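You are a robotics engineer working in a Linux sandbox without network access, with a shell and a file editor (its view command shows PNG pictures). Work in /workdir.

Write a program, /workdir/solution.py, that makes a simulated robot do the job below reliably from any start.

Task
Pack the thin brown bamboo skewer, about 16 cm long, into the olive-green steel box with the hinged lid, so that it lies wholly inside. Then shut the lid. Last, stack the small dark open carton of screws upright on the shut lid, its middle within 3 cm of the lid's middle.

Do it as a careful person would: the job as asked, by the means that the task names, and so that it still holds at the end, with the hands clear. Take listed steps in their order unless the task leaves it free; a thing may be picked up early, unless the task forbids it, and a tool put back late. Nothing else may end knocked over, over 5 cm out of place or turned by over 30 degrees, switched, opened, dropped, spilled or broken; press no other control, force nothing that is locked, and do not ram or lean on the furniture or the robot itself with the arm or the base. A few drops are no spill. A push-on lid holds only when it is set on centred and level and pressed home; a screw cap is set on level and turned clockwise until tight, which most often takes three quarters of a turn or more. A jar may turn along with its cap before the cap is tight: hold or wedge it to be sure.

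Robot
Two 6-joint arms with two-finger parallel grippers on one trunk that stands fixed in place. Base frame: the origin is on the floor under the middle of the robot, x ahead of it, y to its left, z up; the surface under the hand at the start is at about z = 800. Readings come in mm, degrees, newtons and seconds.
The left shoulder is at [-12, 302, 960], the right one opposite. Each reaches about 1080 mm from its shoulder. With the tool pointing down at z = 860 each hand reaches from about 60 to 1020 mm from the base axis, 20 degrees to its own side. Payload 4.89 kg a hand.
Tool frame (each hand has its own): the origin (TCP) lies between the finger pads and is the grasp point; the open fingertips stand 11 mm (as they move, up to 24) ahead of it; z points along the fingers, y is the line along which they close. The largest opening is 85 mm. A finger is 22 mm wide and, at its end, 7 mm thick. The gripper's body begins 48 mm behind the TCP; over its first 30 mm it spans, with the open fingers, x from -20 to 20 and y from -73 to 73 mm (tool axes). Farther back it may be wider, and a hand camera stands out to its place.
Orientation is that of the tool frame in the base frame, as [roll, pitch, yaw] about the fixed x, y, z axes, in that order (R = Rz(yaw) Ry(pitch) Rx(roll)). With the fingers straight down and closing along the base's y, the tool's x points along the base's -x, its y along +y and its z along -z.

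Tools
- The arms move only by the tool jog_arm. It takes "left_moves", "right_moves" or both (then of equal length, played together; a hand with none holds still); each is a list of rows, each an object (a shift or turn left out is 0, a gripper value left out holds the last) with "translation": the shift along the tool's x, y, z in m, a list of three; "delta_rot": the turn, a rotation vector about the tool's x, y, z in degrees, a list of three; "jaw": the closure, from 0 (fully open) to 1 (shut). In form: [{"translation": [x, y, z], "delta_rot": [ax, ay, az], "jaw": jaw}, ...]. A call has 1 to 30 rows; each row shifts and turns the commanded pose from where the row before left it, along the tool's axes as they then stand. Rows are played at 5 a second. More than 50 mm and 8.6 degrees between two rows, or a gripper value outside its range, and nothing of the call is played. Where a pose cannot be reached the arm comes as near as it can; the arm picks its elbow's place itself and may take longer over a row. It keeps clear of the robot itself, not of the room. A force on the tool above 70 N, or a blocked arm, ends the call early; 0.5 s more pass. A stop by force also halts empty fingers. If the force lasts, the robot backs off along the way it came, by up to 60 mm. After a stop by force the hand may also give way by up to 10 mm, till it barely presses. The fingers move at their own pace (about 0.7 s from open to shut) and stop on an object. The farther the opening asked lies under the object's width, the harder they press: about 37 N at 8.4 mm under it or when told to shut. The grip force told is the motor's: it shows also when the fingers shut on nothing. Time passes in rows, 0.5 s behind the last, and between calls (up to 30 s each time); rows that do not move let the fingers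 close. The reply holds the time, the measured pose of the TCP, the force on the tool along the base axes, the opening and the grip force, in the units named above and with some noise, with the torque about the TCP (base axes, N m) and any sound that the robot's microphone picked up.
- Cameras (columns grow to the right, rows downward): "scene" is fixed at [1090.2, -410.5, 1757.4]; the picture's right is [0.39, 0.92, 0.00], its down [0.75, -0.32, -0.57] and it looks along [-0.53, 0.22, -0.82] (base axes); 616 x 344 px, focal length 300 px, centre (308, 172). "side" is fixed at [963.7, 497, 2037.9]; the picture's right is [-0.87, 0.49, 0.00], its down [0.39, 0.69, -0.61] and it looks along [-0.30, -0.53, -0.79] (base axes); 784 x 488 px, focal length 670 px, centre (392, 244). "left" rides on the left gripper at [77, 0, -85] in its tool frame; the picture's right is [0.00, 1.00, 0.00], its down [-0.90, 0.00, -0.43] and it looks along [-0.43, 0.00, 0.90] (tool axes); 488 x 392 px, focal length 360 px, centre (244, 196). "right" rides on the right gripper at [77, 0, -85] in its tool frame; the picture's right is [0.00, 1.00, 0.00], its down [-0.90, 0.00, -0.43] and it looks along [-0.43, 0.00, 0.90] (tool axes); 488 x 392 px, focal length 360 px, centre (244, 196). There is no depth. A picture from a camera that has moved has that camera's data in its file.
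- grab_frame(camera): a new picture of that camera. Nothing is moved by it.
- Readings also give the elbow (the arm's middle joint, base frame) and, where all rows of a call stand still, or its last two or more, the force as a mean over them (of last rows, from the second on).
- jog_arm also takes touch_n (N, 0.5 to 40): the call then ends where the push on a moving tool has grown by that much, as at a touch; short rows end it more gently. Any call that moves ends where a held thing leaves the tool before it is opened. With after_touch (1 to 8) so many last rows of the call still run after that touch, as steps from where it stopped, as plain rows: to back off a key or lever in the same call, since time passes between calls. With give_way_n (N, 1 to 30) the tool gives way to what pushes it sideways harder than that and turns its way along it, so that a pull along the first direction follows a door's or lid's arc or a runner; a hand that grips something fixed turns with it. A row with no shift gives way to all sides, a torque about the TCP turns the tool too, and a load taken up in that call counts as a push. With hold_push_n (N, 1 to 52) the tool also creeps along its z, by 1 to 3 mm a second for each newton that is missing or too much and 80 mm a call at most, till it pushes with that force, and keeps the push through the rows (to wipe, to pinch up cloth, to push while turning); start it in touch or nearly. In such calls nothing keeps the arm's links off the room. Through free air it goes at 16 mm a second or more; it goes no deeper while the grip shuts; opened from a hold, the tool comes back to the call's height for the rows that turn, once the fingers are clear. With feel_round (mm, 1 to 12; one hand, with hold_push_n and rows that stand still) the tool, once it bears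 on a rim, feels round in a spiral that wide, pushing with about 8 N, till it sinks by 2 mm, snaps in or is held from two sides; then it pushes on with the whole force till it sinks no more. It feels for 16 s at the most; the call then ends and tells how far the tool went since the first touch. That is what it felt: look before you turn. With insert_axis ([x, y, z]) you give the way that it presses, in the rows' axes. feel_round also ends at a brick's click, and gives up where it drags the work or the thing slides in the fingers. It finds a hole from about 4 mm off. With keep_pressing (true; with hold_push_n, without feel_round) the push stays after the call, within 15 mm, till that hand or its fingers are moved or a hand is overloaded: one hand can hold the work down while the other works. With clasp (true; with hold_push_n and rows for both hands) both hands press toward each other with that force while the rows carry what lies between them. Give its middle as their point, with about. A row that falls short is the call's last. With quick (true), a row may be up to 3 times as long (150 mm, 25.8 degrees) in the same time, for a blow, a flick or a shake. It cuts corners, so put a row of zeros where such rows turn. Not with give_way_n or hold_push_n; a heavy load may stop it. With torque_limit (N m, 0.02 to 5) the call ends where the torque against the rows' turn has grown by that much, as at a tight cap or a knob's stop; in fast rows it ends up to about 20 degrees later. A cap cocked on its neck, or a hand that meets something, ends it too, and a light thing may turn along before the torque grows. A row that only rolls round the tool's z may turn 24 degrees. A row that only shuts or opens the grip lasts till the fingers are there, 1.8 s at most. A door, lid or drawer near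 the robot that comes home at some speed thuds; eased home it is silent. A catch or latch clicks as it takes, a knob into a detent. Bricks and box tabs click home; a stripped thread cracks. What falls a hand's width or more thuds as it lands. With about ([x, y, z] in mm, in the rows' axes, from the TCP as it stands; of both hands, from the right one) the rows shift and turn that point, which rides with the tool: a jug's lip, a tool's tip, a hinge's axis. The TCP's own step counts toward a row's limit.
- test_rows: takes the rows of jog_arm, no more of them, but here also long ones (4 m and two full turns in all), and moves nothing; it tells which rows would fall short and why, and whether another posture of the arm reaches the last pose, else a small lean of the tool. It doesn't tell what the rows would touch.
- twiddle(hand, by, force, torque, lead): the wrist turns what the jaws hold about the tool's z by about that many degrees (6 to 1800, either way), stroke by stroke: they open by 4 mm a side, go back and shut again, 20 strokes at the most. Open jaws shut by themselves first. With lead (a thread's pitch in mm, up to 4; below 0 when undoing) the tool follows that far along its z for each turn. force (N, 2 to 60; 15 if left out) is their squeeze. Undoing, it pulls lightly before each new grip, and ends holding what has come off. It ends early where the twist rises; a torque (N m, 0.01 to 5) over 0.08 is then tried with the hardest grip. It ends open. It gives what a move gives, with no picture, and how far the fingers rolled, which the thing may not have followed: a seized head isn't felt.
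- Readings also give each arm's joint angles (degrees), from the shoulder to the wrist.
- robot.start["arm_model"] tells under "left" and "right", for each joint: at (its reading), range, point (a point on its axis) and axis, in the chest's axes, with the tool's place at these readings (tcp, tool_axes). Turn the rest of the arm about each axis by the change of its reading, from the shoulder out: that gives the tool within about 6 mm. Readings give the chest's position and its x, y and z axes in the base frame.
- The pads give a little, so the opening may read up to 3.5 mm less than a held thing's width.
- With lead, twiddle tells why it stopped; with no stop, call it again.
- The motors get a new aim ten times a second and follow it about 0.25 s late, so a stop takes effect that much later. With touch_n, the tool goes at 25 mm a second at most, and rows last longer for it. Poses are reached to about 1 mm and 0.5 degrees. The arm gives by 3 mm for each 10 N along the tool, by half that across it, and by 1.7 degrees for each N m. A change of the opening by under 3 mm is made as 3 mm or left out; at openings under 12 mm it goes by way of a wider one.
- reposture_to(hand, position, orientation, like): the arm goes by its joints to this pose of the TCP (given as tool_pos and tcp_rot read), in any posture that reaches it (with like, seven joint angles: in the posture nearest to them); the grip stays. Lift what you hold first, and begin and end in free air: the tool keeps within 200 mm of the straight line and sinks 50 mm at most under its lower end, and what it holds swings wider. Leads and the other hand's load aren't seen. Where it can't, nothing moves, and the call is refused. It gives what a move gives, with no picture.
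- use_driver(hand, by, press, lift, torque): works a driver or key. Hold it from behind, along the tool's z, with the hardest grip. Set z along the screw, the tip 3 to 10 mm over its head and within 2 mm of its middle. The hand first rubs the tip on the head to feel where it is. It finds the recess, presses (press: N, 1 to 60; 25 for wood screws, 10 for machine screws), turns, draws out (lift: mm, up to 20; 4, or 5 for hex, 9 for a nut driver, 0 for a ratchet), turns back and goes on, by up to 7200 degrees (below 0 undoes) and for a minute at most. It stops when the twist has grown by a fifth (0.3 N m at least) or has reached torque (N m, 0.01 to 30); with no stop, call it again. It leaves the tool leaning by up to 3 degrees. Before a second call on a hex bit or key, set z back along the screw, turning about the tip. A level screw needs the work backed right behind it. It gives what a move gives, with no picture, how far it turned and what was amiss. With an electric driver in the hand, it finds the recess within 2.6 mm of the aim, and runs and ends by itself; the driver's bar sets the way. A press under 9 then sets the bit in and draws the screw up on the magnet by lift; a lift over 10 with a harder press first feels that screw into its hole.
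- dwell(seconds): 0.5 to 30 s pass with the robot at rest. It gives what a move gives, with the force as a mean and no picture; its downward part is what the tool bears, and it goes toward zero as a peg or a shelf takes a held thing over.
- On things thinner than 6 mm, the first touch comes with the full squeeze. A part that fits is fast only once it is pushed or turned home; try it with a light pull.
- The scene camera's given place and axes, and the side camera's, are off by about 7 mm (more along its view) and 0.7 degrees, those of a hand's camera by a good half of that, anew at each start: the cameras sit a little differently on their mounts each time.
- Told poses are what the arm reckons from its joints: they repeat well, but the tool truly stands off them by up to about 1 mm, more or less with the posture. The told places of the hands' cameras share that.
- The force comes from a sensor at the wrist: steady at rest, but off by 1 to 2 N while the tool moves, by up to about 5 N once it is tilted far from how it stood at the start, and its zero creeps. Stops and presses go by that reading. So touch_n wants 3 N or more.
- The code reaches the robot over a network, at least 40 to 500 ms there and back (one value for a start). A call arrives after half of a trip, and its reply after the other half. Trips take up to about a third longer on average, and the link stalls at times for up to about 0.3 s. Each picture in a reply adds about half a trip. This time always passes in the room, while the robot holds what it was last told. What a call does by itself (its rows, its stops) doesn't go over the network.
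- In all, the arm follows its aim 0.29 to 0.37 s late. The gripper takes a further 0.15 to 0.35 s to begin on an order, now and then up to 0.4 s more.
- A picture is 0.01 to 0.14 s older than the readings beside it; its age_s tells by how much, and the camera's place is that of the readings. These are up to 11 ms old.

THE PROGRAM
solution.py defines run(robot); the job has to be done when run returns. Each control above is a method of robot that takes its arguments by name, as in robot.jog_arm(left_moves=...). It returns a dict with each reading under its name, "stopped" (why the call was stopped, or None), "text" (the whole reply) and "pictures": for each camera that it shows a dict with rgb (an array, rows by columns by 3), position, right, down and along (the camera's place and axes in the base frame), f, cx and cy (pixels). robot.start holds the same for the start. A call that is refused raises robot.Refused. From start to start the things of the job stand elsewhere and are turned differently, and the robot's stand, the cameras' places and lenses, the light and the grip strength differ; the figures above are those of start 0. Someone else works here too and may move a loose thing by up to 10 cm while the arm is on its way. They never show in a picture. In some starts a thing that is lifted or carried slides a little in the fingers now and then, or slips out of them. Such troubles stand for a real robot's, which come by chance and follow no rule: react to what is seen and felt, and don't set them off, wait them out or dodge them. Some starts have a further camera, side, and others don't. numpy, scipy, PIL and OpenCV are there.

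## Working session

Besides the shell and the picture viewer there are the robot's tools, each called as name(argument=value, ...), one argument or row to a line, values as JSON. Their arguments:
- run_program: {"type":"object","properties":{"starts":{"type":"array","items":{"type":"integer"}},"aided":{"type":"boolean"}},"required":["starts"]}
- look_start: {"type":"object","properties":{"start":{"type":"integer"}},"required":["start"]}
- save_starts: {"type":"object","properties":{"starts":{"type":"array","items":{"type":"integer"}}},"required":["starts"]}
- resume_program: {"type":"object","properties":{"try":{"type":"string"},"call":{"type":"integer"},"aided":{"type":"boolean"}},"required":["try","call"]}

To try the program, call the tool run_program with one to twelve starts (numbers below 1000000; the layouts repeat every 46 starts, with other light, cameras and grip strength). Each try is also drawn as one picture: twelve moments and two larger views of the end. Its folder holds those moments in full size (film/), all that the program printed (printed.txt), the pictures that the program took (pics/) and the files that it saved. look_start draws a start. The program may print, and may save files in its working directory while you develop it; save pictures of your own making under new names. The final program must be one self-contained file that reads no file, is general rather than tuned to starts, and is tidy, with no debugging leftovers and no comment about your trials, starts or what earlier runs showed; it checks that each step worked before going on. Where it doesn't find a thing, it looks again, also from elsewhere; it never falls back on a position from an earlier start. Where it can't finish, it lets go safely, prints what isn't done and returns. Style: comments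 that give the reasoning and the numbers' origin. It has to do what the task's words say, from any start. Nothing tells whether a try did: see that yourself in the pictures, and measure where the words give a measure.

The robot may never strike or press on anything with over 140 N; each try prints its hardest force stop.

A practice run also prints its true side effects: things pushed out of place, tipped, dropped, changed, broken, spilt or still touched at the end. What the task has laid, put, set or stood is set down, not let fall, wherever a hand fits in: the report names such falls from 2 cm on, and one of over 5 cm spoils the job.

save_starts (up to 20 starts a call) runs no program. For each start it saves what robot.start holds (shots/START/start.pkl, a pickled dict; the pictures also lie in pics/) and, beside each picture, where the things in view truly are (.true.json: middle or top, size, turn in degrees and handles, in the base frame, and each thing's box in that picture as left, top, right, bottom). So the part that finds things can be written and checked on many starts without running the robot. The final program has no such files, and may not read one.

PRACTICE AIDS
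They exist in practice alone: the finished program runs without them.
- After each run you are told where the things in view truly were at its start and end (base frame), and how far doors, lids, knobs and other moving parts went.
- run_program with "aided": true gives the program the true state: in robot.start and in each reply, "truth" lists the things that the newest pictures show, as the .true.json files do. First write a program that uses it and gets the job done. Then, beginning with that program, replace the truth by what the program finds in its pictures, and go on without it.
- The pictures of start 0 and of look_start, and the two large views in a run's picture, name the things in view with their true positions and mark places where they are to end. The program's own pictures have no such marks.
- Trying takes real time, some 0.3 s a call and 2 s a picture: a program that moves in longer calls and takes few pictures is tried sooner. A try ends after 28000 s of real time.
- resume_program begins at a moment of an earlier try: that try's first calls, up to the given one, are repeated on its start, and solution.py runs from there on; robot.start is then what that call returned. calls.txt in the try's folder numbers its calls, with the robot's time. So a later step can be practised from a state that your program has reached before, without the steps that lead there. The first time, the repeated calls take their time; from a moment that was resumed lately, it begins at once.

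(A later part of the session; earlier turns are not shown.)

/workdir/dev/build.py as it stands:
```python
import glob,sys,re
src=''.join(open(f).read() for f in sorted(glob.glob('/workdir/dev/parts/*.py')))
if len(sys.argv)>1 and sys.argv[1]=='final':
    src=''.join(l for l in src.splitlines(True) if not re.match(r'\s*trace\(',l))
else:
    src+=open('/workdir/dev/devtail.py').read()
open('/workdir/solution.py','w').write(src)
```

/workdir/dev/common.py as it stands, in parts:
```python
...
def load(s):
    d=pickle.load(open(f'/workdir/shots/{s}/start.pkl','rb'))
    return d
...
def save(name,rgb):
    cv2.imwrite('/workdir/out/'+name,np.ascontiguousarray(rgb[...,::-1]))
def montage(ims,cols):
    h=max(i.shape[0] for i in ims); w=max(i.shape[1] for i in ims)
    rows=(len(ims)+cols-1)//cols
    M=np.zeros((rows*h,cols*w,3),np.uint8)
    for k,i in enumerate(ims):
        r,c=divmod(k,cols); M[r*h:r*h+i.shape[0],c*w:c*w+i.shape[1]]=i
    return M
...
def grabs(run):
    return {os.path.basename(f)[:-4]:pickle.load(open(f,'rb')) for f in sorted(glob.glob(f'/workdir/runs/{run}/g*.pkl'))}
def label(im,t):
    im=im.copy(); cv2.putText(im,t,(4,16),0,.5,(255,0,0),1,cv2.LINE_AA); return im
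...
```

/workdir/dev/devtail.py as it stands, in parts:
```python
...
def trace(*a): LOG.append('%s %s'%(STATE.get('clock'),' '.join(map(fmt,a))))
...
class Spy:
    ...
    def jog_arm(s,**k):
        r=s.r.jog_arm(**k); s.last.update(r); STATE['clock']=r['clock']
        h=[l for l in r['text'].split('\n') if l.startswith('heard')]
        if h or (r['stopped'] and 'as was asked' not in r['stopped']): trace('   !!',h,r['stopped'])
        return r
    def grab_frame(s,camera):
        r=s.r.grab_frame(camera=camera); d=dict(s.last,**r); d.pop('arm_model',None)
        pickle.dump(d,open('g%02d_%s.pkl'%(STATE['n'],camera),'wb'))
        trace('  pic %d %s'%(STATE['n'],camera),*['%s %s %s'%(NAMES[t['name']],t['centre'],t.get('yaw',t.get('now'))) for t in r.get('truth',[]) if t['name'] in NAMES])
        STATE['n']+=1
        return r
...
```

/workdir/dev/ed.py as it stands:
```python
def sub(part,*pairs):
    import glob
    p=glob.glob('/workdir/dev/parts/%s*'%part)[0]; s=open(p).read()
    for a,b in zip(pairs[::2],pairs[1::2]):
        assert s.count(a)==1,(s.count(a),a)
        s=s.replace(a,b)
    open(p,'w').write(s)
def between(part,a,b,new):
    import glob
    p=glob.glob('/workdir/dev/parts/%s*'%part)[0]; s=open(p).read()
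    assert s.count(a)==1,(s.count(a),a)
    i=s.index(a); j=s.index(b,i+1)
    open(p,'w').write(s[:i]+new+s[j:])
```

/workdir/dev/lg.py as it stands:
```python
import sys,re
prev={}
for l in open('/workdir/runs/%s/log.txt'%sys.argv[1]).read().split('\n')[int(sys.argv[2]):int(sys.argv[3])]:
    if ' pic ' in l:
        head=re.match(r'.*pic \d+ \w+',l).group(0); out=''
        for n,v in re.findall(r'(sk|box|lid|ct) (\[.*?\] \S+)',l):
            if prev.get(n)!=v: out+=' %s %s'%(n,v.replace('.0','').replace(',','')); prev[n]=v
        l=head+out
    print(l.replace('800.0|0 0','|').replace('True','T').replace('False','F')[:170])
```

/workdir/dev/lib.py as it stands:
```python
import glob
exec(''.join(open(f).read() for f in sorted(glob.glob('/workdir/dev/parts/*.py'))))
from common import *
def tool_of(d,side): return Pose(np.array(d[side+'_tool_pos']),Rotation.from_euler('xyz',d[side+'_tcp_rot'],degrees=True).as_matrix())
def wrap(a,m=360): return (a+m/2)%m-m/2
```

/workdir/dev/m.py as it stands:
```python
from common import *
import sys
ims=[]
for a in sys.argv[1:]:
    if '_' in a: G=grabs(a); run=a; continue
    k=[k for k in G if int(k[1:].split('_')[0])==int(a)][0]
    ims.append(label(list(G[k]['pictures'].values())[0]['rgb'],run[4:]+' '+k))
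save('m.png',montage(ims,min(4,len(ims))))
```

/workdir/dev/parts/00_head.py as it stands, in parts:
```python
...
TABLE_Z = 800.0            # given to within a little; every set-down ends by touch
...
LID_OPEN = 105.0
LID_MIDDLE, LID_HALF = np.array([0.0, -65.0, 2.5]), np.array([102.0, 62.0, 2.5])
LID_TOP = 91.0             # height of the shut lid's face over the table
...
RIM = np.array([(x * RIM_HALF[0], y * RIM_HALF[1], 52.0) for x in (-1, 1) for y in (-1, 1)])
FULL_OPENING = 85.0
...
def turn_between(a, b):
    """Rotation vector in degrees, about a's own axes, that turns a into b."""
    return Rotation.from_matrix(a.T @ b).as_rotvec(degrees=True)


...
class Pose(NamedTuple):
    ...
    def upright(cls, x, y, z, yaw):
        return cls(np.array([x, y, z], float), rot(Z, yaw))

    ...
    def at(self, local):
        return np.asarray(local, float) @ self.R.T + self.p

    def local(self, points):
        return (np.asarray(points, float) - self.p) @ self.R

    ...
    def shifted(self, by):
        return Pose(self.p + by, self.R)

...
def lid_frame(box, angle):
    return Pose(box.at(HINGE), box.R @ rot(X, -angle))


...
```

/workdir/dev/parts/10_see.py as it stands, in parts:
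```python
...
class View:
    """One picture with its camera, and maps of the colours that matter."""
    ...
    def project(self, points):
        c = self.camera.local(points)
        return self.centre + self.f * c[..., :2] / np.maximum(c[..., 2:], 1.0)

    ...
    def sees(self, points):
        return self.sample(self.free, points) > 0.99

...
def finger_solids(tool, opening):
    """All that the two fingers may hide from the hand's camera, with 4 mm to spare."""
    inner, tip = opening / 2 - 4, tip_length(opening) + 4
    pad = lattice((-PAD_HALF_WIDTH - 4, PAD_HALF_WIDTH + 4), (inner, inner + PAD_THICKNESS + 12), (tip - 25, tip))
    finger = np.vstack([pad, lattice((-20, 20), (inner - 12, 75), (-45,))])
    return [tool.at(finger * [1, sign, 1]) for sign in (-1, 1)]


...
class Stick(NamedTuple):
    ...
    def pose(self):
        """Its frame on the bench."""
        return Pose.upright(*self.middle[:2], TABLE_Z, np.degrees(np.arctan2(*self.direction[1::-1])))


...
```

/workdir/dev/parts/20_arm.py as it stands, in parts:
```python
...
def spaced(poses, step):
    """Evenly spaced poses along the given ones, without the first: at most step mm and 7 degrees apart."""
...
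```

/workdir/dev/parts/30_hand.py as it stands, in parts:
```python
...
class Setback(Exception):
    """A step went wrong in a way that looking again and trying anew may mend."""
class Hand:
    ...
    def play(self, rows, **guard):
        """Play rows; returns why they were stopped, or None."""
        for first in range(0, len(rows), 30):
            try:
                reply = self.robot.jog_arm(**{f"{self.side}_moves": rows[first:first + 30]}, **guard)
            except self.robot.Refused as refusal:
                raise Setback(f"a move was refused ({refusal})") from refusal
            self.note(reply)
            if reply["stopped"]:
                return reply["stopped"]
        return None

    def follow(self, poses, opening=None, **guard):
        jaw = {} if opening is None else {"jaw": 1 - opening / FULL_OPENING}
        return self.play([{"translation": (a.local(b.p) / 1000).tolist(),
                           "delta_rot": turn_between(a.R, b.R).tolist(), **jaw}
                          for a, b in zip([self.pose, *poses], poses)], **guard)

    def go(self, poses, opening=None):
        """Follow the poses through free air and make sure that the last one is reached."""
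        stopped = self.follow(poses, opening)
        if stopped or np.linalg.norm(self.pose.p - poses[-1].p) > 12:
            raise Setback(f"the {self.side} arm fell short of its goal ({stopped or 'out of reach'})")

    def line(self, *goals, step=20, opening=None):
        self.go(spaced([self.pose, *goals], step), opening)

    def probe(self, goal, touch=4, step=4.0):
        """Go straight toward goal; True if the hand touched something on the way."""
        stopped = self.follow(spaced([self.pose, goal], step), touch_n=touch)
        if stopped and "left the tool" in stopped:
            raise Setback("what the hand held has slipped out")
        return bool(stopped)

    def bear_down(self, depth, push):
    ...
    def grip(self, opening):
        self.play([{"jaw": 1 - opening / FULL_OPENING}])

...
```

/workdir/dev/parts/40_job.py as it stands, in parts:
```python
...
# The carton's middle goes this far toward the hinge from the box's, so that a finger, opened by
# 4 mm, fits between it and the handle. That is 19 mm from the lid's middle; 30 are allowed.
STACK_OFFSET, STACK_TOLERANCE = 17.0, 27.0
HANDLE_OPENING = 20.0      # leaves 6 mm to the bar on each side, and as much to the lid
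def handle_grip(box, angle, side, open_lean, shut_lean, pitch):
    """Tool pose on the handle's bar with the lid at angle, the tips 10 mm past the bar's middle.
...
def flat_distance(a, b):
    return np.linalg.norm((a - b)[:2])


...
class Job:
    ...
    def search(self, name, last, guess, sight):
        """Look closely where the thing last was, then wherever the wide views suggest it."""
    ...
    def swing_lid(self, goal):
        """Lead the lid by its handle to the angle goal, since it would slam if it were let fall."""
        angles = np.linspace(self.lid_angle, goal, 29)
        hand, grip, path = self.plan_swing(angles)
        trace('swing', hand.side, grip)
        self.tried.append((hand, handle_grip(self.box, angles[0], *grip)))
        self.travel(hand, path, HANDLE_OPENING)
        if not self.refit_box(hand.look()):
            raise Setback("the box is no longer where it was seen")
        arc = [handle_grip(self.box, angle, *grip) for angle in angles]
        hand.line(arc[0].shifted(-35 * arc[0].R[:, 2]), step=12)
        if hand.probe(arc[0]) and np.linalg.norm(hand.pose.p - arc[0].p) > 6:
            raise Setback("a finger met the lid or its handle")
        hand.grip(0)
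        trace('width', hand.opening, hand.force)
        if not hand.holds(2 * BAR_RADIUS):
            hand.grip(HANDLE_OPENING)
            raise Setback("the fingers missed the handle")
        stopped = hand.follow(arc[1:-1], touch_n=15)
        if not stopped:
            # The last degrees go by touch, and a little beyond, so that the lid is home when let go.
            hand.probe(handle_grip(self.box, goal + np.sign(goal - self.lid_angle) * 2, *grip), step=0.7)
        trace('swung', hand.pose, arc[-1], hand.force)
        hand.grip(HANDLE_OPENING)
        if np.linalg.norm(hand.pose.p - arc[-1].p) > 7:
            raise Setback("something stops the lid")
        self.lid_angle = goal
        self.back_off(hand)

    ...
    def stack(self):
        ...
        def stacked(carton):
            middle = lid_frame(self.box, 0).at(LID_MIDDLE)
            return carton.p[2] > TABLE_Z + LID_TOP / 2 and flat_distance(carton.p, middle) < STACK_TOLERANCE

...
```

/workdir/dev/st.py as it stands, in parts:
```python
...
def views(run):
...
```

```bash
cd /workdir/dev; cat > e8.py <<'EOF'
from ed import *
sub('00',"np.array([0.0, -65.0, 2.5])","np.array([0.0, -63.0, 2.5])")
sub('40',"""# 4 mm, fits between it and the handle. That is 19 mm from the lid's middle; 30 are allowed.
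STACK_OFFSET, STACK_TOLERANCE = 17.0, 27.0""","""# 4 mm, fits between it and the handle. 30 mm are allowed, less 5 for the error of seeing.
STACK_OFFSET, STACK_TOLERANCE = 17.0, 25.0""",
"""            middle = lid_frame(self.box, 0).at(LID_MIDDLE)
            return carton.p[2] > TABLE_Z + LID_TOP / 2 and flat_distance(carton.p, middle) < STACK_TOLERANCE""",
"""            return carton.p[2] > TABLE_Z + LID_TOP / 2 and flat_distance(carton.p, self.box.p) < STACK_TOLERANCE""",
"""        hand.line(arc[0].shifted(-35 * arc[0].R[:, 2]), step=12)
""","""        if not hand.can_reach(arc):
            raise Setback(f"the {hand.side} arm would fall short half way round")
        hand.line(arc[0].shifted(-35 * arc[0].R[:, 2]), step=12)
""")
between('40',"""        stopped = hand.follow(arc[1:-1], touch_n=15)""","""        self.lid_angle = goal""","""        if not hand.follow(arc[1:-1], touch_n=15):
            # The last degrees go by touch, and a little beyond, so that the lid is home when let go.
            hand.probe(handle_grip(self.box, goal + np.sign(goal - self.lid_angle) * 2, *grip), step=0.7)
        trace('swung', hand.pose, arc[-1], hand.force)
        gaps = [np.linalg.norm(hand.pose.p - pose.p) for pose in arc]
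        if gaps[-1] > 7:
            hand.follow(arc[np.argmin(gaps)::-1], touch_n=15)       # back to where it rests by itself
        hand.grip(HANDLE_OPENING)
        if gaps[-1] > 7:
            raise Setback("something stops the lid")
""")
between('30',"""    def follow(self""","""    def go(""",'''    def rows(self, poses):
        return [{"translation": (a.local(b.p) / 1000).tolist(), "delta_rot": turn_between(a.R, b.R).tolist()}
                for a, b in zip([self.pose, *poses], poses)]

    def can_reach(self, poses):
        """The controller's own word on up to 30 poses; nothing moves."""
        return "would fall short" not in self.robot.test_rows(**{f"{self.side}_moves": self.rows(poses)})["text"]

    def follow(self, poses, opening=None, **guard):
        jaw = {} if opening is None else {"jaw": 1 - opening / FULL_OPENING}
        return self.play([{**row, **jaw} for row in self.rows(poses)], **guard)

''')
sub('30',"""        if stopped or np.linalg.norm(self.pose.p - poses[-1].p) > 12:""","""        if stopped or np.linalg.norm(self.pose.p - poses[-1].p) > 12:""",
"""            if reply["stopped"]:
                return reply["stopped"]
""","""            if reply["stopped"] and "left the tool" in reply["stopped"]:
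                raise Setback("what the hand held has slipped out")
            if reply["stopped"]:
                return reply["stopped"]
""",
"""        stopped = self.follow(spaced([self.pose, goal], step), touch_n=touch)
        if stopped and "left the tool" in stopped:
            raise Setback("what the hand held has slipped out")
        return bool(stopped)
""","""        return bool(self.follow(spaced([self.pose, goal], step), touch_n=touch))
""")
s=open('devtail.py').read()
s=s.replace("if l.startswith('heard')]","if l.startswith('heard') or 'out of reach' in l]\n        if 'out of reach' in r['text']: trace('   q',r['left_joint angles'],r['right_joint angles'])")
s=s.replace("    def grab_frame","    def test_rows(s,**k):\n        r=s.r.test_rows(**k); trace('   test',r['text']); return r\n    def grab_frame")
open('devtail.py','w').write(s)
EOF
python3 e8.py; python3 build.py; python3 st.py 013_start{20,3,4,43} 009_start27 008_start2
cat > sm.py <<'EOF'
# one line a run: true end state from the last pictures, and notable log lines
import sys,glob,re,os
from common import *
for d in sorted(sum((glob.glob('/workdir/runs/%s*'%a) for a in sys.argv[1:]),[])):
    run=os.path.basename(d); L=open(d+'/log.txt').read().split('\n')
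    T={}
    for k,g in grabs(run).items():
        for x in g.get('truth',[]): T[x['name']]=x
    out=''
    if 'box of wood screws' in T:
        b=T['steel battery box']; c=T['box of wood screws']; l=T['battery box lid']; s=T['long bamboo skewer']
        a=np.radians(b['yaw']); R=np.array([[np.cos(a),np.sin(a)],[-np.sin(a),np.cos(a)]])
        out='sk %s ct %s d=%.0f z=%.0f'%((R@(np.array(s['centre'])-b['centre'])[:2]).round(),(R@(np.array(c['centre'])-b['centre'])[:2]).round(),np.linalg.norm((np.array(c['centre'])-l['centre'])[:2]),c['centre'][2])
    sup=lambda key:min([float(re.search(r'\) ([\d.]+)',l).group(1)) for l in L if re.match(r'\S+ %s \('%key,l)]+[9])
    print(run,out,'pics',sum(' pic ' in l for l in L),'relay'*any('relay' in l for l in L),'nudge'*any('nudge' in l for l in L),'box',sup('box'),'last',sup('last'),L[-2])
    for l in L:
        if '!!' in l or ' q ' in l or 'short' in l: print('     ',l[:230])
EOF
```

```text
openfar 34 mean [ 0.17 -0.31  0.08  0.96 -0.3   0.23] sd [1.51 1.63 0.49 0.06 1.51 1.56] max [4.9 4.8 0.9 1.  3.3 4.4]
opennear 10 mean [-0.36 -1.35  0.07  0.88 -0.31  0.76] sd [0.77 1.58 0.57 0.12 0.76 1.78] max [1.4 4.1 0.9 1.  1.4 4. ]
shutfar 17 mean [ 0.24  0.52 -0.29  0.89 -0.07 -0.74] sd [1.03 1.62 0.52 0.09 0.92 1.6 ] max [2.5 4.6 1.3 1.  2.  4.6]
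shutstrip 4 mean [-0.74  0.55  0.34  0.92 -0.74 -0.55] sd [0.4  1.44 0.41 0.12 0.41 1.43] max [1.3 2.1 1.  1.  1.3 2. ]
```

run_program(
  starts=[0,1,5,6,7,9,10,28],
  aided=true,
)

```text
start 0: the program ran to its end; ended at 261 s after 108 calls; force stops 0; side effects: none; picture: runs/014_start0/film.png
truly, at the start (base frame, mm): long bamboo skewer middle [946.0, -134.0, 802.0], turned -51.0 degrees; steel battery box middle [526.0, -63.0, 842.0], turned 159.0 degrees; battery box lid middle [496.0, -141.0, 949.0], turned to 105.0 degrees (shut 0.0, open 105.0); box of wood screws middle [487.0, -240.0, 826.0], turned -90.0 degrees
truly, at the end (base frame, mm): long bamboo skewer middle [534.0, -63.0, 806.0], turned 160.0 degrees; steel battery box middle [527.0, -61.0, 842.0], turned 159.0 degrees; battery box lid middle [528.0, -58.0, 890.0], turned to -0.0 degrees (shut 0.0, open 105.0); box of wood screws middle [518.0, -74.0, 917.0], turned -20.0 degrees; anticlockwise spare propeller middle [480.0, -560.0, 803.0], turned -96.0 degrees
truly, parts that move: battery box lid turns from 0 (shut) to 105 (open) degrees: 105 at the start, 0 to 105 on the way, -0 at the end; front left motor turns from 0 (shut) to 360 (open) degrees: -0 at the start, -0 to -0 on the way, -0 at the end; rear left motor turns from 0 (shut) to 360 (open) degrees: 0 at the start, 0 to 0 on the way, 0 at the end; flight camera turns from 0 (shut) to 50 (open) degrees: 17 at the start, 17 to 17 on the way, 17 at the end
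Setback: the box could not be made out under the hand.
Setback: the carton is no longer where it was seen.
Done: the skewer is packed, the lid shut and the carton stacked on it.

start 1: the program ran to its end; ended at 210 s after 100 calls; force stops 0; side effects: none; picture: runs/014_start1/film.png
truly, at the start (base frame, mm): long bamboo skewer middle [896.0, -134.0, 802.0], turned -51.0 degrees; steel battery box middle [466.0, 106.0, 842.0], turned 122.0 degrees; battery box lid middle [396.0, 62.0, 949.0], turned to 105.0 degrees (shut 0.0, open 105.0); box of wood screws middle [508.0, -159.0, 826.0], turned -90.0 degrees
truly, at the end (base frame, mm): long bamboo skewer middle [468.0, 103.0, 806.0], turned 122.0 degrees; steel battery box middle [467.0, 107.0, 842.0], turned 122.0 degrees; battery box lid middle [469.0, 108.0, 890.0], turned to -0.0 degrees (shut 0.0, open 105.0); box of wood screws middle [451.0, 99.0, 917.0], turned -57.0 degrees; anticlockwise spare propeller middle [430.0, -560.0, 803.0], turned -96.0 degrees; clockwise spare propeller middle [490.0, -560.0, 803.0], turned -78.0 degrees; marker pen middle [430.0, 760.0, 809.0], turned -80.0 degrees
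truly, parts that move: battery box lid turns from 0 (shut) to 105 (open) degrees: 105 at the start, -0 to 105 on the way, -0 at the end; front left motor turns from 0 (shut) to 360 (open) degrees: -0 at the start, -0 to -0 on the way, -0 at the end; tape lock slides from 0 (shut) to 5 (open) mm: 0 at the start, 0 to 0 on the way, 0 at the end; flight camera turns from 0 (shut) to 50 (open) degrees: 17 at the start, 17 to 17 on the way, 17 at the end
Setback: the carton is no longer where it was seen.
Setback: the carton is no longer where it was seen.
Setback: the carton is no longer where it was seen.
Setback: the carton is no longer where it was seen.
Done: the skewer is packed, the lid shut and the carton stacked on it.

start 5: the program ran to its end; ended at 464 s after 172 calls; force stops 0; side effects: none; picture: runs/014_start5/film.png
truly, at the start (base frame, mm): long bamboo skewer middle [846.0, -34.0, 802.0], turned -51.0 degrees; steel battery box middle [472.0, 473.0, 842.0], turned -88.0 degrees; battery box lid middle [555.0, 476.0, 949.0], turned to 105.0 degrees (shut 0.0, open 105.0); box of wood screws middle [415.0, -244.0, 826.0], turned -90.0 degrees; radio transmitter middle [669.0, 560.0, 818.0], turned -90.0 degrees; flight battery middle [635.0, 300.0, 814.0], turned -90.0 degrees; blue battery plug middle [635.0, 171.0, 804.0], turned 0.0 degrees
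truly, at the end (base frame, mm): long bamboo skewer middle [471.0, 470.0, 806.0], turned 92.0 degrees; steel battery box middle [471.0, 473.0, 842.0], turned -88.0 degrees; battery box lid middle [469.0, 473.0, 890.0], turned to -0.0 degrees (shut 0.0, open 105.0); box of wood screws middle [415.0, -244.0, 826.0], turned -90.0 degrees; purple battery plug middle [540.0, -589.0, 804.0], turned 0.0 degrees
truly, parts that move: battery box lid turns from 0 (shut) to 105 (open) degrees: 105 at the start, -0 to 105 on the way, -0 at the end; front left motor turns from 0 (shut) to 360 (open) degrees: -0 at the start, -0 to -0 on the way, -0 at the end; flight camera turns from 0 (shut) to 50 (open) degrees: 17 at the start, 17 to 17 on the way, 17 at the end; pitch stick turns from -26 (shut) to 26 (open) degrees: 0 at the start, 0 to 0 on the way, 0 at the end; radio power switch slides from 0 (shut) to 10 (open) mm: 0 at the start, 0 to 0 on the way, 0 at the end; arming switch slides from 0 (shut) to 10 (open) mm: 0 at the start, 0 to 0 on the way, 0 at the end; throttle stick turns from -26 (shut) to 26 (open) degrees: -26 at the start, -26 to -26 on the way, -26 at the end; beeper switch slides from 0 (shut) to 10 (open) mm: 0 at the start, 0 to 0 on the way, 0 at the end
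Setback: the carton is no longer where it was seen.
Setback: the carton is no longer where it was seen.
Setback: the carton is no longer where it was seen.
Setback: the carton is no longer where it was seen.
Setback: the carton is no longer where it was seen.
Setback: the carton is no longer where it was seen.
Not done, because the carton is no longer where it was seen: stack the carton.

start 6: the program ran to its end; ended at 304 s after 127 calls; force stops 1, the hardest at 88 N; side effects: none; picture: runs/014_start6/film.png
truly, at the start (base frame, mm): long bamboo skewer middle [946.0, -84.0, 802.0], turned -51.0 degrees; steel battery box middle [561.0, 180.0, 842.0], turned -100.0 degrees; battery box lid middle [643.0, 166.0, 949.0], turned to 105.0 degrees (shut 0.0, open 105.0); box of wood screws middle [584.0, -231.0, 826.0], turned -90.0 degrees; arming switch middle [729.0, 470.0, 840.0], slid to 0.0 (shut 0.0, open 10.0); pitch stick middle [773.0, 467.0, 851.0], turned to 0.0 degrees (shut -26.0, open 26.0); flight battery middle [735.0, 250.0, 814.0], turned -90.0 degrees; radio power switch middle [777.0, 515.0, 840.0], slid to 0.0 (shut 0.0, open 10.0); beeper switch middle [729.0, 560.0, 840.0], slid to 0.0 (shut 0.0, open 10.0); throttle stick middle [764.0, 553.0, 849.0], turned to -26.0 degrees (shut -26.0, open 26.0)
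truly, at the end (base frame, mm): long bamboo skewer middle [557.0, 178.0, 806.0], turned -100.0 degrees; steel battery box middle [559.0, 180.0, 842.0], turned -100.0 degrees; battery box lid middle [624.0, 168.0, 952.0], turned to 89.6 degrees (shut 0.0, open 105.0); box of wood screws middle [584.0, -231.0, 826.0], turned -90.0 degrees; anticlockwise spare propeller middle [480.0, -510.0, 803.0], turned -96.0 degrees
truly, parts that move: battery box lid turns from 0 (shut) to 105 (open) degrees: 105 at the start, 89.6 to 105 on the way, 89.6 at the end; arming switch slides from 0 (shut) to 10 (open) mm: 0 at the start, 0 to 0 on the way, 0 at the end; pitch stick turns from -26 (shut) to 26 (open) degrees: 0 at the start, 0 to 0 on the way, 0 at the end; radio power switch slides from 0 (shut) to 10 (open) mm: 0 at the start, 0 to 0 on the way, 0 at the end; beeper switch slides from 0 (shut) to 10 (open) mm: 0 at the start, 0 to 0 on the way, 0 at the end; throttle stick turns from -26 (shut) to 26 (open) degrees: -26 at the start, -26 to -26 on the way, -26 at the end; front left motor turns from 0 (shut) to 360 (open) degrees: -0 at the start, -0 to -0 on the way, -0 at the end; flight camera turns from 0 (shut) to 50 (open) degrees: 17 at the start, 17 to 17 on the way, 17 at the end
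Setback: the right arm fell short of its goal (stopped in row 5 (right hand): the force on the tool passed its limit at 88 N (the readings are from after the stop); the commanded pose is now the measured one).
Setback: the fingers missed the skewer.
Setback: a finger met the lid or its handle.
Setback: the box is no longer where it was seen.
Setback: the fingers missed the handle.
Setback: the fingers missed the handle.
Setback: the box is no longer where it was seen.
Setback: the fingers missed the handle.
Not done, because the fingers missed the handle: shut the lid, stack the carton.

start 7: the program ran to its end; ended at 431 s after 189 calls; force stops 0; side effects: none; picture: runs/014_start7/film.png
truly, at the start (base frame, mm): long bamboo skewer middle [946.0, -84.0, 802.0], turned -51.0 degrees; steel battery box middle [601.0, 36.0, 842.0], turned 64.0 degrees; battery box lid middle [527.0, 73.0, 949.0], turned to 105.0 degrees (shut 0.0, open 105.0); box of wood screws middle [618.0, -205.0, 826.0], turned -90.0 degrees
truly, at the end (base frame, mm): long bamboo skewer middle [597.0, 25.0, 806.0], turned 63.0 degrees; steel battery box middle [603.0, 36.0, 842.0], turned 64.0 degrees; battery box lid middle [605.0, 35.0, 890.0], turned to -0.0 degrees (shut 0.0, open 105.0); box of wood screws middle [618.0, -205.0, 826.0], turned -90.0 degrees; anticlockwise spare propeller middle [480.0, -510.0, 803.0], turned -96.0 degrees
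truly, parts that move: battery box lid turns from 0 (shut) to 105 (open) degrees: 105 at the start, -0 to 105 on the way, -0 at the end; front left motor turns from 0 (shut) to 360 (open) degrees: -0 at the start, -0.2 to -0 on the way, -0.2 at the end; rear left motor turns from 0 (shut) to 360 (open) degrees: 0 at the start, 0 to 0 on the way, 0 at the end; flight camera turns from 0 (shut) to 50 (open) degrees: 17 at the start, 17 to 17 on the way, 17 at the end; pitch stick turns from -26 (shut) to 26 (open) degrees: 0 at the start, 0 to 0 on the way, 0 at the end; arming switch slides from 0 (shut) to 10 (open) mm: 0 at the start, 0 to 0 on the way, 0 at the end; radio power switch slides from 0 (shut) to 10 (open) mm: 0 at the start, 0 to 0 on the way, 0 at the end; throttle stick turns from -26 (shut) to 26 (open) degrees: -26 at the start, -26 to -26 on the way, -26 at the end
Setback: what the hand held has slipped out.
Setback: a finger met something beside the carton.
Setback: the carton is no longer where it was seen.
Setback: the carton is no longer where it was seen.
Setback: the carton is no longer where it was seen.
Setback: the carton is no longer where it was seen.
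Setback: the carton is no longer where it was seen.
Not done, because the carton is no longer where it was seen: stack the carton.

start 9: the program ran to its end; ended at 409 s after 181 calls; force stops 0; side effects: none; picture: runs/014_start9/film.png
truly, at the start (base frame, mm): long bamboo skewer middle [896.0, -134.0, 802.0], turned -51.0 degrees; steel battery box middle [548.0, -85.0, 842.0], turned 31.0 degrees; battery box lid middle [505.0, -14.0, 949.0], turned to 105.0 degrees (shut 0.0, open 105.0); box of wood screws middle [435.0, -291.0, 826.0], turned -90.0 degrees
truly, at the end (base frame, mm): long bamboo skewer middle [552.0, -82.0, 806.0], turned -148.0 degrees; steel battery box middle [547.0, -86.0, 842.0], turned 31.0 degrees; battery box lid middle [549.0, -88.0, 890.0], turned to -0.0 degrees (shut 0.0, open 105.0); box of wood screws middle [435.0, -291.0, 826.0], turned -90.0 degrees; anticlockwise spare propeller middle [430.0, -560.0, 803.0], turned -96.0 degrees; clockwise spare propeller middle [490.0, -560.0, 803.0], turned -78.0 degrees
truly, parts that move: battery box lid turns from 0 (shut) to 105 (open) degrees: 105 at the start, -0 to 105 on the way, -0 at the end; front left motor turns from 0 (shut) to 360 (open) degrees: -0 at the start, -0 to -0 on the way, -0 at the end; tape lock slides from 0 (shut) to 5 (open) mm: 0 at the start, 0 to 0 on the way, 0 at the end; charger mode dial turns from 0 (shut) to 120 (open) degrees: 120 at the start, 120 to 120 on the way, 120 at the end; thrust stand lid turns from 0 (shut) to 100 (open) degrees: -0 at the start, -0 to -0 on the way, -0 at the end; test propeller turns from 0 (shut) to 360 (open) degrees: -0 at the start, -0 to -0 on the way, -0 at the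 end; throttle dial turns from 0 (shut) to 240 (open) degrees: 0 at the start, 0 to 0 on the way, 0 at the end; charger end key slides from 0 (shut) to 2 (open) mm: -0 at the start, -0 to -0 on the way, -0 at the end
Setback: the carton was not found.
Setback: the carton is no longer where it was seen.
Setback: the carton is no longer where it was seen.
Setback: the carton is no longer where it was seen.
Setback: the carton is no longer where it was seen.
Setback: the carton was not found.
Not done, because the carton was not found: stack the carton.

start 10: the program ran to its end; ended at 518 s after 199 calls; force stops 0; side effects: none; picture: runs/014_start10/film.png
truly, at the start (base frame, mm): long bamboo skewer middle [946.0, -84.0, 802.0], turned -51.0 degrees; steel battery box middle [630.0, 281.0, 842.0], turned -83.0 degrees; battery box lid middle [712.0, 291.0, 949.0], turned to 105.0 degrees (shut 0.0, open 105.0); box of wood screws middle [589.0, -5.0, 826.0], turned -90.0 degrees
truly, at the end (base frame, mm): long bamboo skewer middle [627.0, 278.0, 806.0], turned 99.0 degrees; steel battery box middle [628.0, 280.0, 842.0], turned -82.0 degrees; battery box lid middle [625.0, 280.0, 890.0], turned to -0.0 degrees (shut 0.0, open 105.0); box of wood screws middle [589.0, -5.0, 826.0], turned -90.0 degrees; anticlockwise spare propeller middle [480.0, -510.0, 803.0], turned -96.0 degrees
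truly, parts that move: battery box lid turns from 0 (shut) to 105 (open) degrees: 105 at the start, -0 to 105 on the way, -0 at the end; arming switch slides from 0 (shut) to 10 (open) mm: 0 at the start, 0 to 0 on the way, 0 at the end; pitch stick turns from -26 (shut) to 26 (open) degrees: 0 at the start, 0 to 0 on the way, 0 at the end; radio power switch slides from 0 (shut) to 10 (open) mm: 0 at the start, 0 to 0 on the way, 0 at the end; beeper switch slides from 0 (shut) to 10 (open) mm: 0 at the start, 0 to 0 on the way, 0 at the end; throttle stick turns from -26 (shut) to 26 (open) degrees: -26 at the start, -26 to -26 on the way, -26 at the end; flight camera turns from 0 (shut) to 50 (open) degrees: 17 at the start, 17 to 17 on the way, 17 at the end; front left motor turns from 0 (shut) to 360 (open) degrees: -0 at the start, -0 to -0 on the way, -0 at the end
Setback: the carton is no longer where it was seen.
Setback: the carton is no longer where it was seen.
Setback: the carton is no longer where it was seen.
Setback: the carton is no longer where it was seen.
Setback: the carton is no longer where it was seen.
Setback: the carton is no longer where it was seen.
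Not done, because the carton is no longer where it was seen: stack the carton.

start 28: the program ran to its end; ended at 480 s after 208 calls; force stops 0; side effects: none; picture: runs/014_start28/film.png
truly, at the start (base frame, mm): long bamboo skewer middle [896.0, -34.0, 802.0], turned -51.0 degrees; steel battery box middle [570.0, 123.0, 842.0], turned -81.0 degrees; battery box lid middle [652.0, 136.0, 949.0], turned to 105.0 degrees (shut 0.0, open 105.0); box of wood screws middle [446.0, 81.0, 826.0], turned -90.0 degrees; flight battery middle [685.0, 300.0, 814.0], turned -90.0 degrees
truly, at the end (base frame, mm): long bamboo skewer middle [572.0, 120.0, 806.0], turned 98.0 degrees; steel battery box middle [571.0, 122.0, 842.0], turned -81.0 degrees; battery box lid middle [568.0, 122.0, 890.0], turned to -0.0 degrees (shut 0.0, open 105.0); box of wood screws middle [446.0, 81.0, 826.0], turned -90.0 degrees
truly, parts that move: battery box lid turns from 0 (shut) to 105 (open) degrees: 105 at the start, -0 to 105 on the way, -0 at the end; front left motor turns from 0 (shut) to 360 (open) degrees: -0 at the start, -0 to -0 on the way, -0 at the end; flight camera turns from 0 (shut) to 50 (open) degrees: 17 at the start, 17 to 17 on the way, 17 at the end; rear left motor turns from 0 (shut) to 360 (open) degrees: 0 at the start, 0 to 0 on the way, 0 at the end; quadcopter battery connector turns from -10 (shut) to 60 (open) degrees: -0 at the start, -0 to -0 on the way, -0 at the end; front right motor turns from 0 (shut) to 360 (open) degrees: -0 at the start, -0 to -0 on the way, -0 at the end; pitch stick turns from -26 (shut) to 26 (open) degrees: 0 at the start, 0 to 0 on the way, 0 at the end; arming switch slides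 from 0 (shut) to 10 (open) mm: 0 at the start, 0 to 0 on the way, 0 at the end
Setback: the carton is no longer where it was seen.
Setback: the right arm fell short of its goal (out of reach).
Setback: the carton is no longer where it was seen.
Setback: the carton is no longer where it was seen.
Setback: the carton is no longer where it was seen.
Setback: the carton was not found.
Not done, because the carton was not found: stack the carton.
```

```bash
cd /workdir/dev; python3 sm.py 014; for s in 5 7 9; do python3 lg.py 014_start$s 0 300 | grep -B1 -E "last \(|carton" | grep -v "^--" | head -12; echo; done; python3 lg.py 014_start6 0 45
```

```text
014_start0 sk [-7. -1.] ct [ 4. 15.] d=19 z=917 pics 24   box 0.93 last 0.29 261.1 cpu 5.91
014_start1 sk [-4.  1.] ct [ 2. 18.] d=20 z=917 pics 24   box 0.92 last 0.0 210.1 cpu 6.04
014_start10 sk [ 2. -1.] ct [277. -78.] d=287 z=826 pics 64 relay  box 0.77 last 0.06 518.2 cpu 14.17
      151.9    !! [heard: thud] None
014_start28 sk [2. 1.] ct [  21. -130.] d=129 z=826 pics 76   box 0.69 last 0.11 479.9 cpu 15.00
      185.7    q [-50.30 -14.50 0.00 89.80 75.00 90.10 -19.60] [-36.00 -55.80 0.00 137.40 81.30 74.10 89.90]
      185.7    !! [right hand out of reach, approached as far as the arm can: row 6 (row 6: the arm would meet the robot's body; short by 1.0 mm and 3.0 degrees)] None
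      187.2    q [-50.30 -14.50 0.00 89.80 75.00 90.10 -19.60] [-36.40 -54.70 0.00 136.60 80.90 74.60 88.30]
      187.2    !! [right hand out of reach, approached as far as the arm can: row 1 (row 1: the arm would meet the robot's body; short by 20.0 mm and 5.0 degrees)] None
      188.2    q [-50.30 -14.50 0.00 89.80 75.00 90.10 -19.60] [-36.40 -54.70 0.00 136.50 80.80 74.60 88.30]
      188.2    !! [right hand out of reach, approached as far as the arm can: row 1 (row 1: the arm would meet the robot's body; short by 10.0 mm and 0.0 degrees)] None
014_start5 sk [ 3. -0.] ct [715. -81.] d=719 z=826 pics 58   box 0.77 last 0.0 463.8 cpu 15.84
014_start6 sk [ 2. -2.] ct [400.  96.] d=401 z=826 pics 28 relay  box 0.61 last 9 304.1 cpu 9.19
      68.0    !! [] stopped in row 5 (right hand): the force on the tool passed its limit at 88 N (the readings are from after the stop); the commanded pose is now the measured one
014_start7 sk [-13.   1.] ct [-210. -119.] d=240 z=826 pics 63 relay  box 0.92 last 0.0 431.1 cpu 15.49
      32.8    !! [] stopped in row 10 (left hand): the held thing left the tool; the commanded pose is now the measured one
      149.0    q [1.70 74.70 0.00 1.40 76.40 90.10 -35.30] [-50.30 -14.70 0.00 89.70 75.00 90.10 -19.40]
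      149.0    !! [left hand out of reach, approached as far as the arm can: row 8 (row 8: joint 3 at its end (1 is at the shoulder); short by 12.0 mm and 0.0 degrees)] None
014_start9 sk [6. 1.] ct [-202. -118.] d=233 z=826 pics 67   box 0.92 last 0.1 409.0 cpu 13.00
92.3   pic 8 left
92.3 carton (416.6 -240.8 | 91.4) 0.15
97.3   pic 9 left
97.3 carton (863.0 280.3 | 176.8) 0.56
105.8   pic 10 right
105.8 carton (415.3 -246.9 | 90.4) 0.86
108.1   pic 11 right
108.1 carton (413.9 -246.2 | 90.0) 0.92
119.9   pic 12 left
119.9 last (415.6 -245.4 | 89.5) 0.06
133.6   pic 14 left
133.6 carton (416.4 -245.5 | 91.5) 0.46

130.8   pic 12 left
130.8 carton (615.3 -208.3 | 92.6) 0.46
135.9   pic 13 left
135.9 carton (770.7 469.1 | 1.5) 0.00
137.8   pic 14 left
137.8 carton (959.6 247.9 | 138.7) 0.60
141.6   pic 15 left
141.6 last (965.1 248.2 | 143.1) 0.50
155.8   pic 17 left
155.8 carton (942.2 237.8 | 134.7) 0.57
160.1   pic 18 left
160.1 carton (619.2 -204.8 | 89.0) 0.15

86.4   pic 8 right
86.4 carton (436.2 -292.2 | 88.6) 0.29
90.3   pic 9 right
90.3 carton (830.9 -601.5 | 1.2) 0.11
92.4   pic 10 right
92.4 carton (795.8 -669.2 | 89.9) 0.12
101.0   pic 12 right
101.0 carton (335.6 -5.2 | 102.8) 0.00
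107.8   pic 14 right
107.8 carton (435.7 -291.9 | 89.3) 0.21
110.1   pic 15 right
110.1 carton (244.4 -314.1 | 135.8) 0.00

5.9   pic 0 left sk [946 -84 802] -51 box [561 180 842] -100 lid [643 166 949] 105 ct [584 -231 826] -90
5.9 box (560.0 178.9 | -99.4) 1.00 105.00
9.9   pic 1 left
9.9 sticks [[(947.5 -87.4 | -50.5) 143 [T T]]]
13.2   pic 2 left
13.2 relay (600.0 0.0 | 0.0)
13.2 take right (912.1 -44.6 826.4|180 -18 -50.5) (-55.5 0.0 26.4|180 -18 0.0)
26.6   pic 3 right
26.6 last [[(938.5 -75.0 | -50.3) 127.00 [T F]]]
35.9 width 4.00
44.3   pic 4 right sk [597 1 1037] 0
44.3 held (-55.5 0.0 26.4|180 -18 0.0)
54.1 touch (545.6 -0.3 826.1|-180 -18 -0.1) (544.5 0.0 826.4|180 -18 0.0)
64.1   pic 5 right sk [598 0 802] 0
64.1 sticks [[(598.8 -0.4 | 0.2) 146 [T T]]]
64.1 take right (655.8 -0.1 824.8|180 0 0.2) (57.0 0.0 24.8|180 0 0.0)
68.0    !! [] stopped in row 5 (right hand): the force on the tool passed its limit at 88 N (the readings are from after the stop); the commanded pose is now the measured
79.9   pic 6 right box [560 180 842] -100 lid [631 168 951] 94.7
79.9 box (559.4 179.2 | -99.2) 0.78 105.00
84.3   pic 7 right
84.3 sticks [[(601.7 -0.4 | 0.2) 146 [T T]]]
84.3 take right (544.7 -0.6 824.8|-180 0 -179.8) (57.0 0.0 24.8|180 0 0.0)
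88.7   pic 8 right
88.7 last [[(596.6 -0.5 | 0.2) 146.00 [T F]]]
98.3 width 0.00
109.5   pic 9 right sk [617 32 802] 6
109.5 box (557.2 180.4 | -99.3) 0.64 105.00
119.4   pic 10 right
119.4 box (561.1 179.2 | -99.3) 0.84 105.00
129.6   pic 11 right
129.6 sticks [[(618.5 32.3 | 6.5) 144 [T T]]]
129.6 take right (669.9 38.1 825.9|-180 -9 -173.5) (-51.7 0.0 25.9|180 -9 0.0)
139.3   pic 12 right
139.3 last [[(635.2 33.0 | 6.5) 118.00 [F T]]]
148.5 width 4.00
157.4   pic 13 right sk [561 180 1042] -99
157.4 held (-51.7 0.0 25.9|180 -9 0.0)
157.4 refit (558.5 177.0 | -99.1) 0.90
167.0 touch (549.0 126.2 831.7|-179 -9 80.9) (550.4 126.0 829.9|180 -9 80.9)
181.3   pic 14 right sk [557 178 806] -100 box [559 180 842] -100 lid [631 167 951] 96.2
181.3 sticks [[(555.9 179.1 | -99.3) 154 [T T]] [(396.4 18.7 | 0.5) 61 [F T]]]
183.9   pic 15 right
183.9 box (557.2 181.7 | -100.1) 0.80 105.00
183.9 swing left [1 30 0 15]
195.2   pic 16 left
```

```bash
cd /workdir/dev; python3 m.py 014_start5 8 12 014_start7 12 14 15 18 014_start9 8 14 014_start10 14 15 014_start28 10 11; python3 lg.py 014_start10 0 300 | grep -B1 -E "last \(|carton" | grep -v "^--" | head -8; python3 lg.py 014_start28 0 300 | grep -B1 -E "last \(|carton|take" | grep -v "^--" | head -14
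```

```text
160.4   pic 12 left
160.4 carton (588.2 -4.9 | 90.4) 0.64
168.9   pic 13 left
168.9 last (590.1 -11.1 | 89.4) 0.20
179.9   pic 15 left
179.9 carton (588.5 -6.0 | 90.3) 0.14
190.5   pic 16 left
190.5 carton (587.6 -7.2 | 89.6) 0.46
14.1 sticks [[(899.6 -37.6 | -50.3) 148 [T T]]]
14.1 take left (863.2 6.2 824.8|180 0 129.7) (57.0 0.0 24.8|180 0 0.0)
94.2   pic 10 left
94.2 carton (447.3 78.9 | 90.6) 0.38
98.3   pic 11 left
98.3 carton (713.4 505.8 | 0.3) 0.08
101.7   pic 12 left
101.7 carton (903.4 279.0 | 128.0) 0.60
101.7 refit (571.6 121.9 | -80.8) 0.00
101.7 take left (903.4 279.0 830.0|180 0 128.0) (0.0 0.0 30.0|180 0 0.0)
106.8   pic 13 left
106.8 last (900.1 279.3 | 111.5) 0.11
124.4   pic 16 left
124.4 carton (903.7 300.8 | 143.1) 0.58
```

View /workdir/out/m.png

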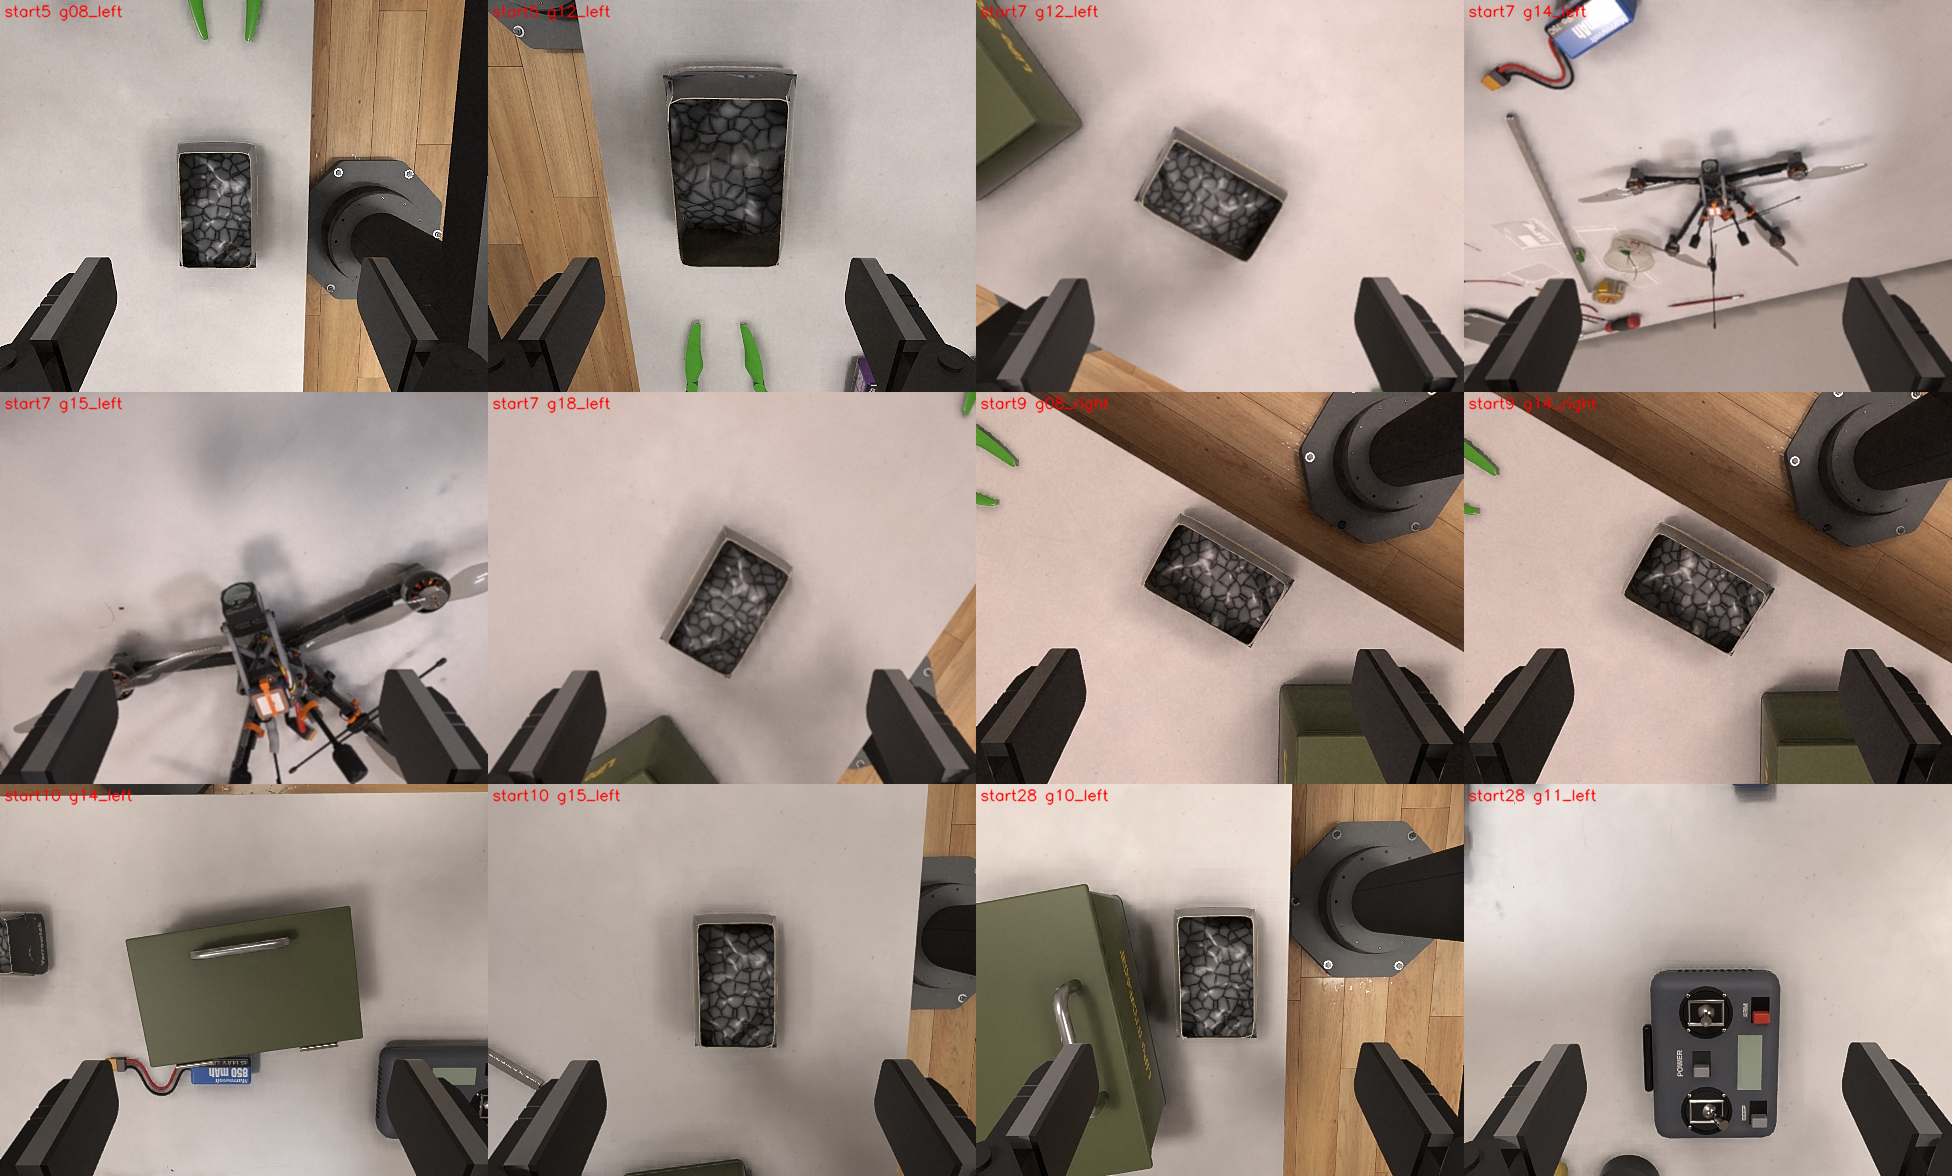

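```bash
cd /workdir/dev; cat > cache.py <<'EOF'
from st import *
out=[]
for run in sys.argv[1:]:
    for k,d,tool,op,v,T in views(run):
        out.append((run,k,list(d['pictures'].values())[0],v.camera.p-list(d['pictures'].values())[0]['position'],tuple(tool),op,T))
pickle.dump(out,open('cache.pkl','wb')); print(len(out))
EOF
python3 cache.py 013_start{20,3,4,43} 014_start{0,1,5,6,7,9,10,28}
cat >> lib.py <<'EOF'
def cached():
    for run,k,pic,sh,tool,op,T in pickle.load(open('/workdir/dev/cache.pkl','rb')):
        tool=Pose(*tool); yield run[4:]+' '+k,pic,tool,op,View(pic,sh,finger_solids(tool,op)),T
def true_carton(T):
    c=T['box of wood screws']; return Pose.upright(*(np.array(c['centre'])-26*Z),c['yaw'])
def true_box(T):
    t=T['steel battery box']; return Pose.upright(*t['centre'][:2],800,t['yaw'])
EOF
cat > q.py <<'EOF'
from lib import *
ims=[]
g=np.stack(np.broadcast_arrays(np.arange(-70,70,.5)[None,:],np.arange(-50,50,.5)[:,None],52.),-1)
n=0
for name,pic,tool,op,v,T in cached():
    if op<83 or 'box of wood screws' not in T: continue
    c=true_carton(T)
    if not v.sees(c.at(RIM)).all() or np.linalg.norm(v.camera.p-c.p)>330: continue
    n+=1
    if n%3: continue
    uv=v.project(c.at(g)).astype(np.float32)
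    im=cv2.remap(pic['rgb'],uv,None,cv2.INTER_CUBIC)
    cv2.rectangle(im,(140-93,100-55),(140+93,100+55),(255,0,0),1)
    e=c.local(v.camera.p)
    ims.append(label(im,'%s %d %d %d'%(name[5:13],*e)))
print(n); save('m.png',montage(ims[:36],6))
EOF
python3 q.py
```

```text
474
68
```

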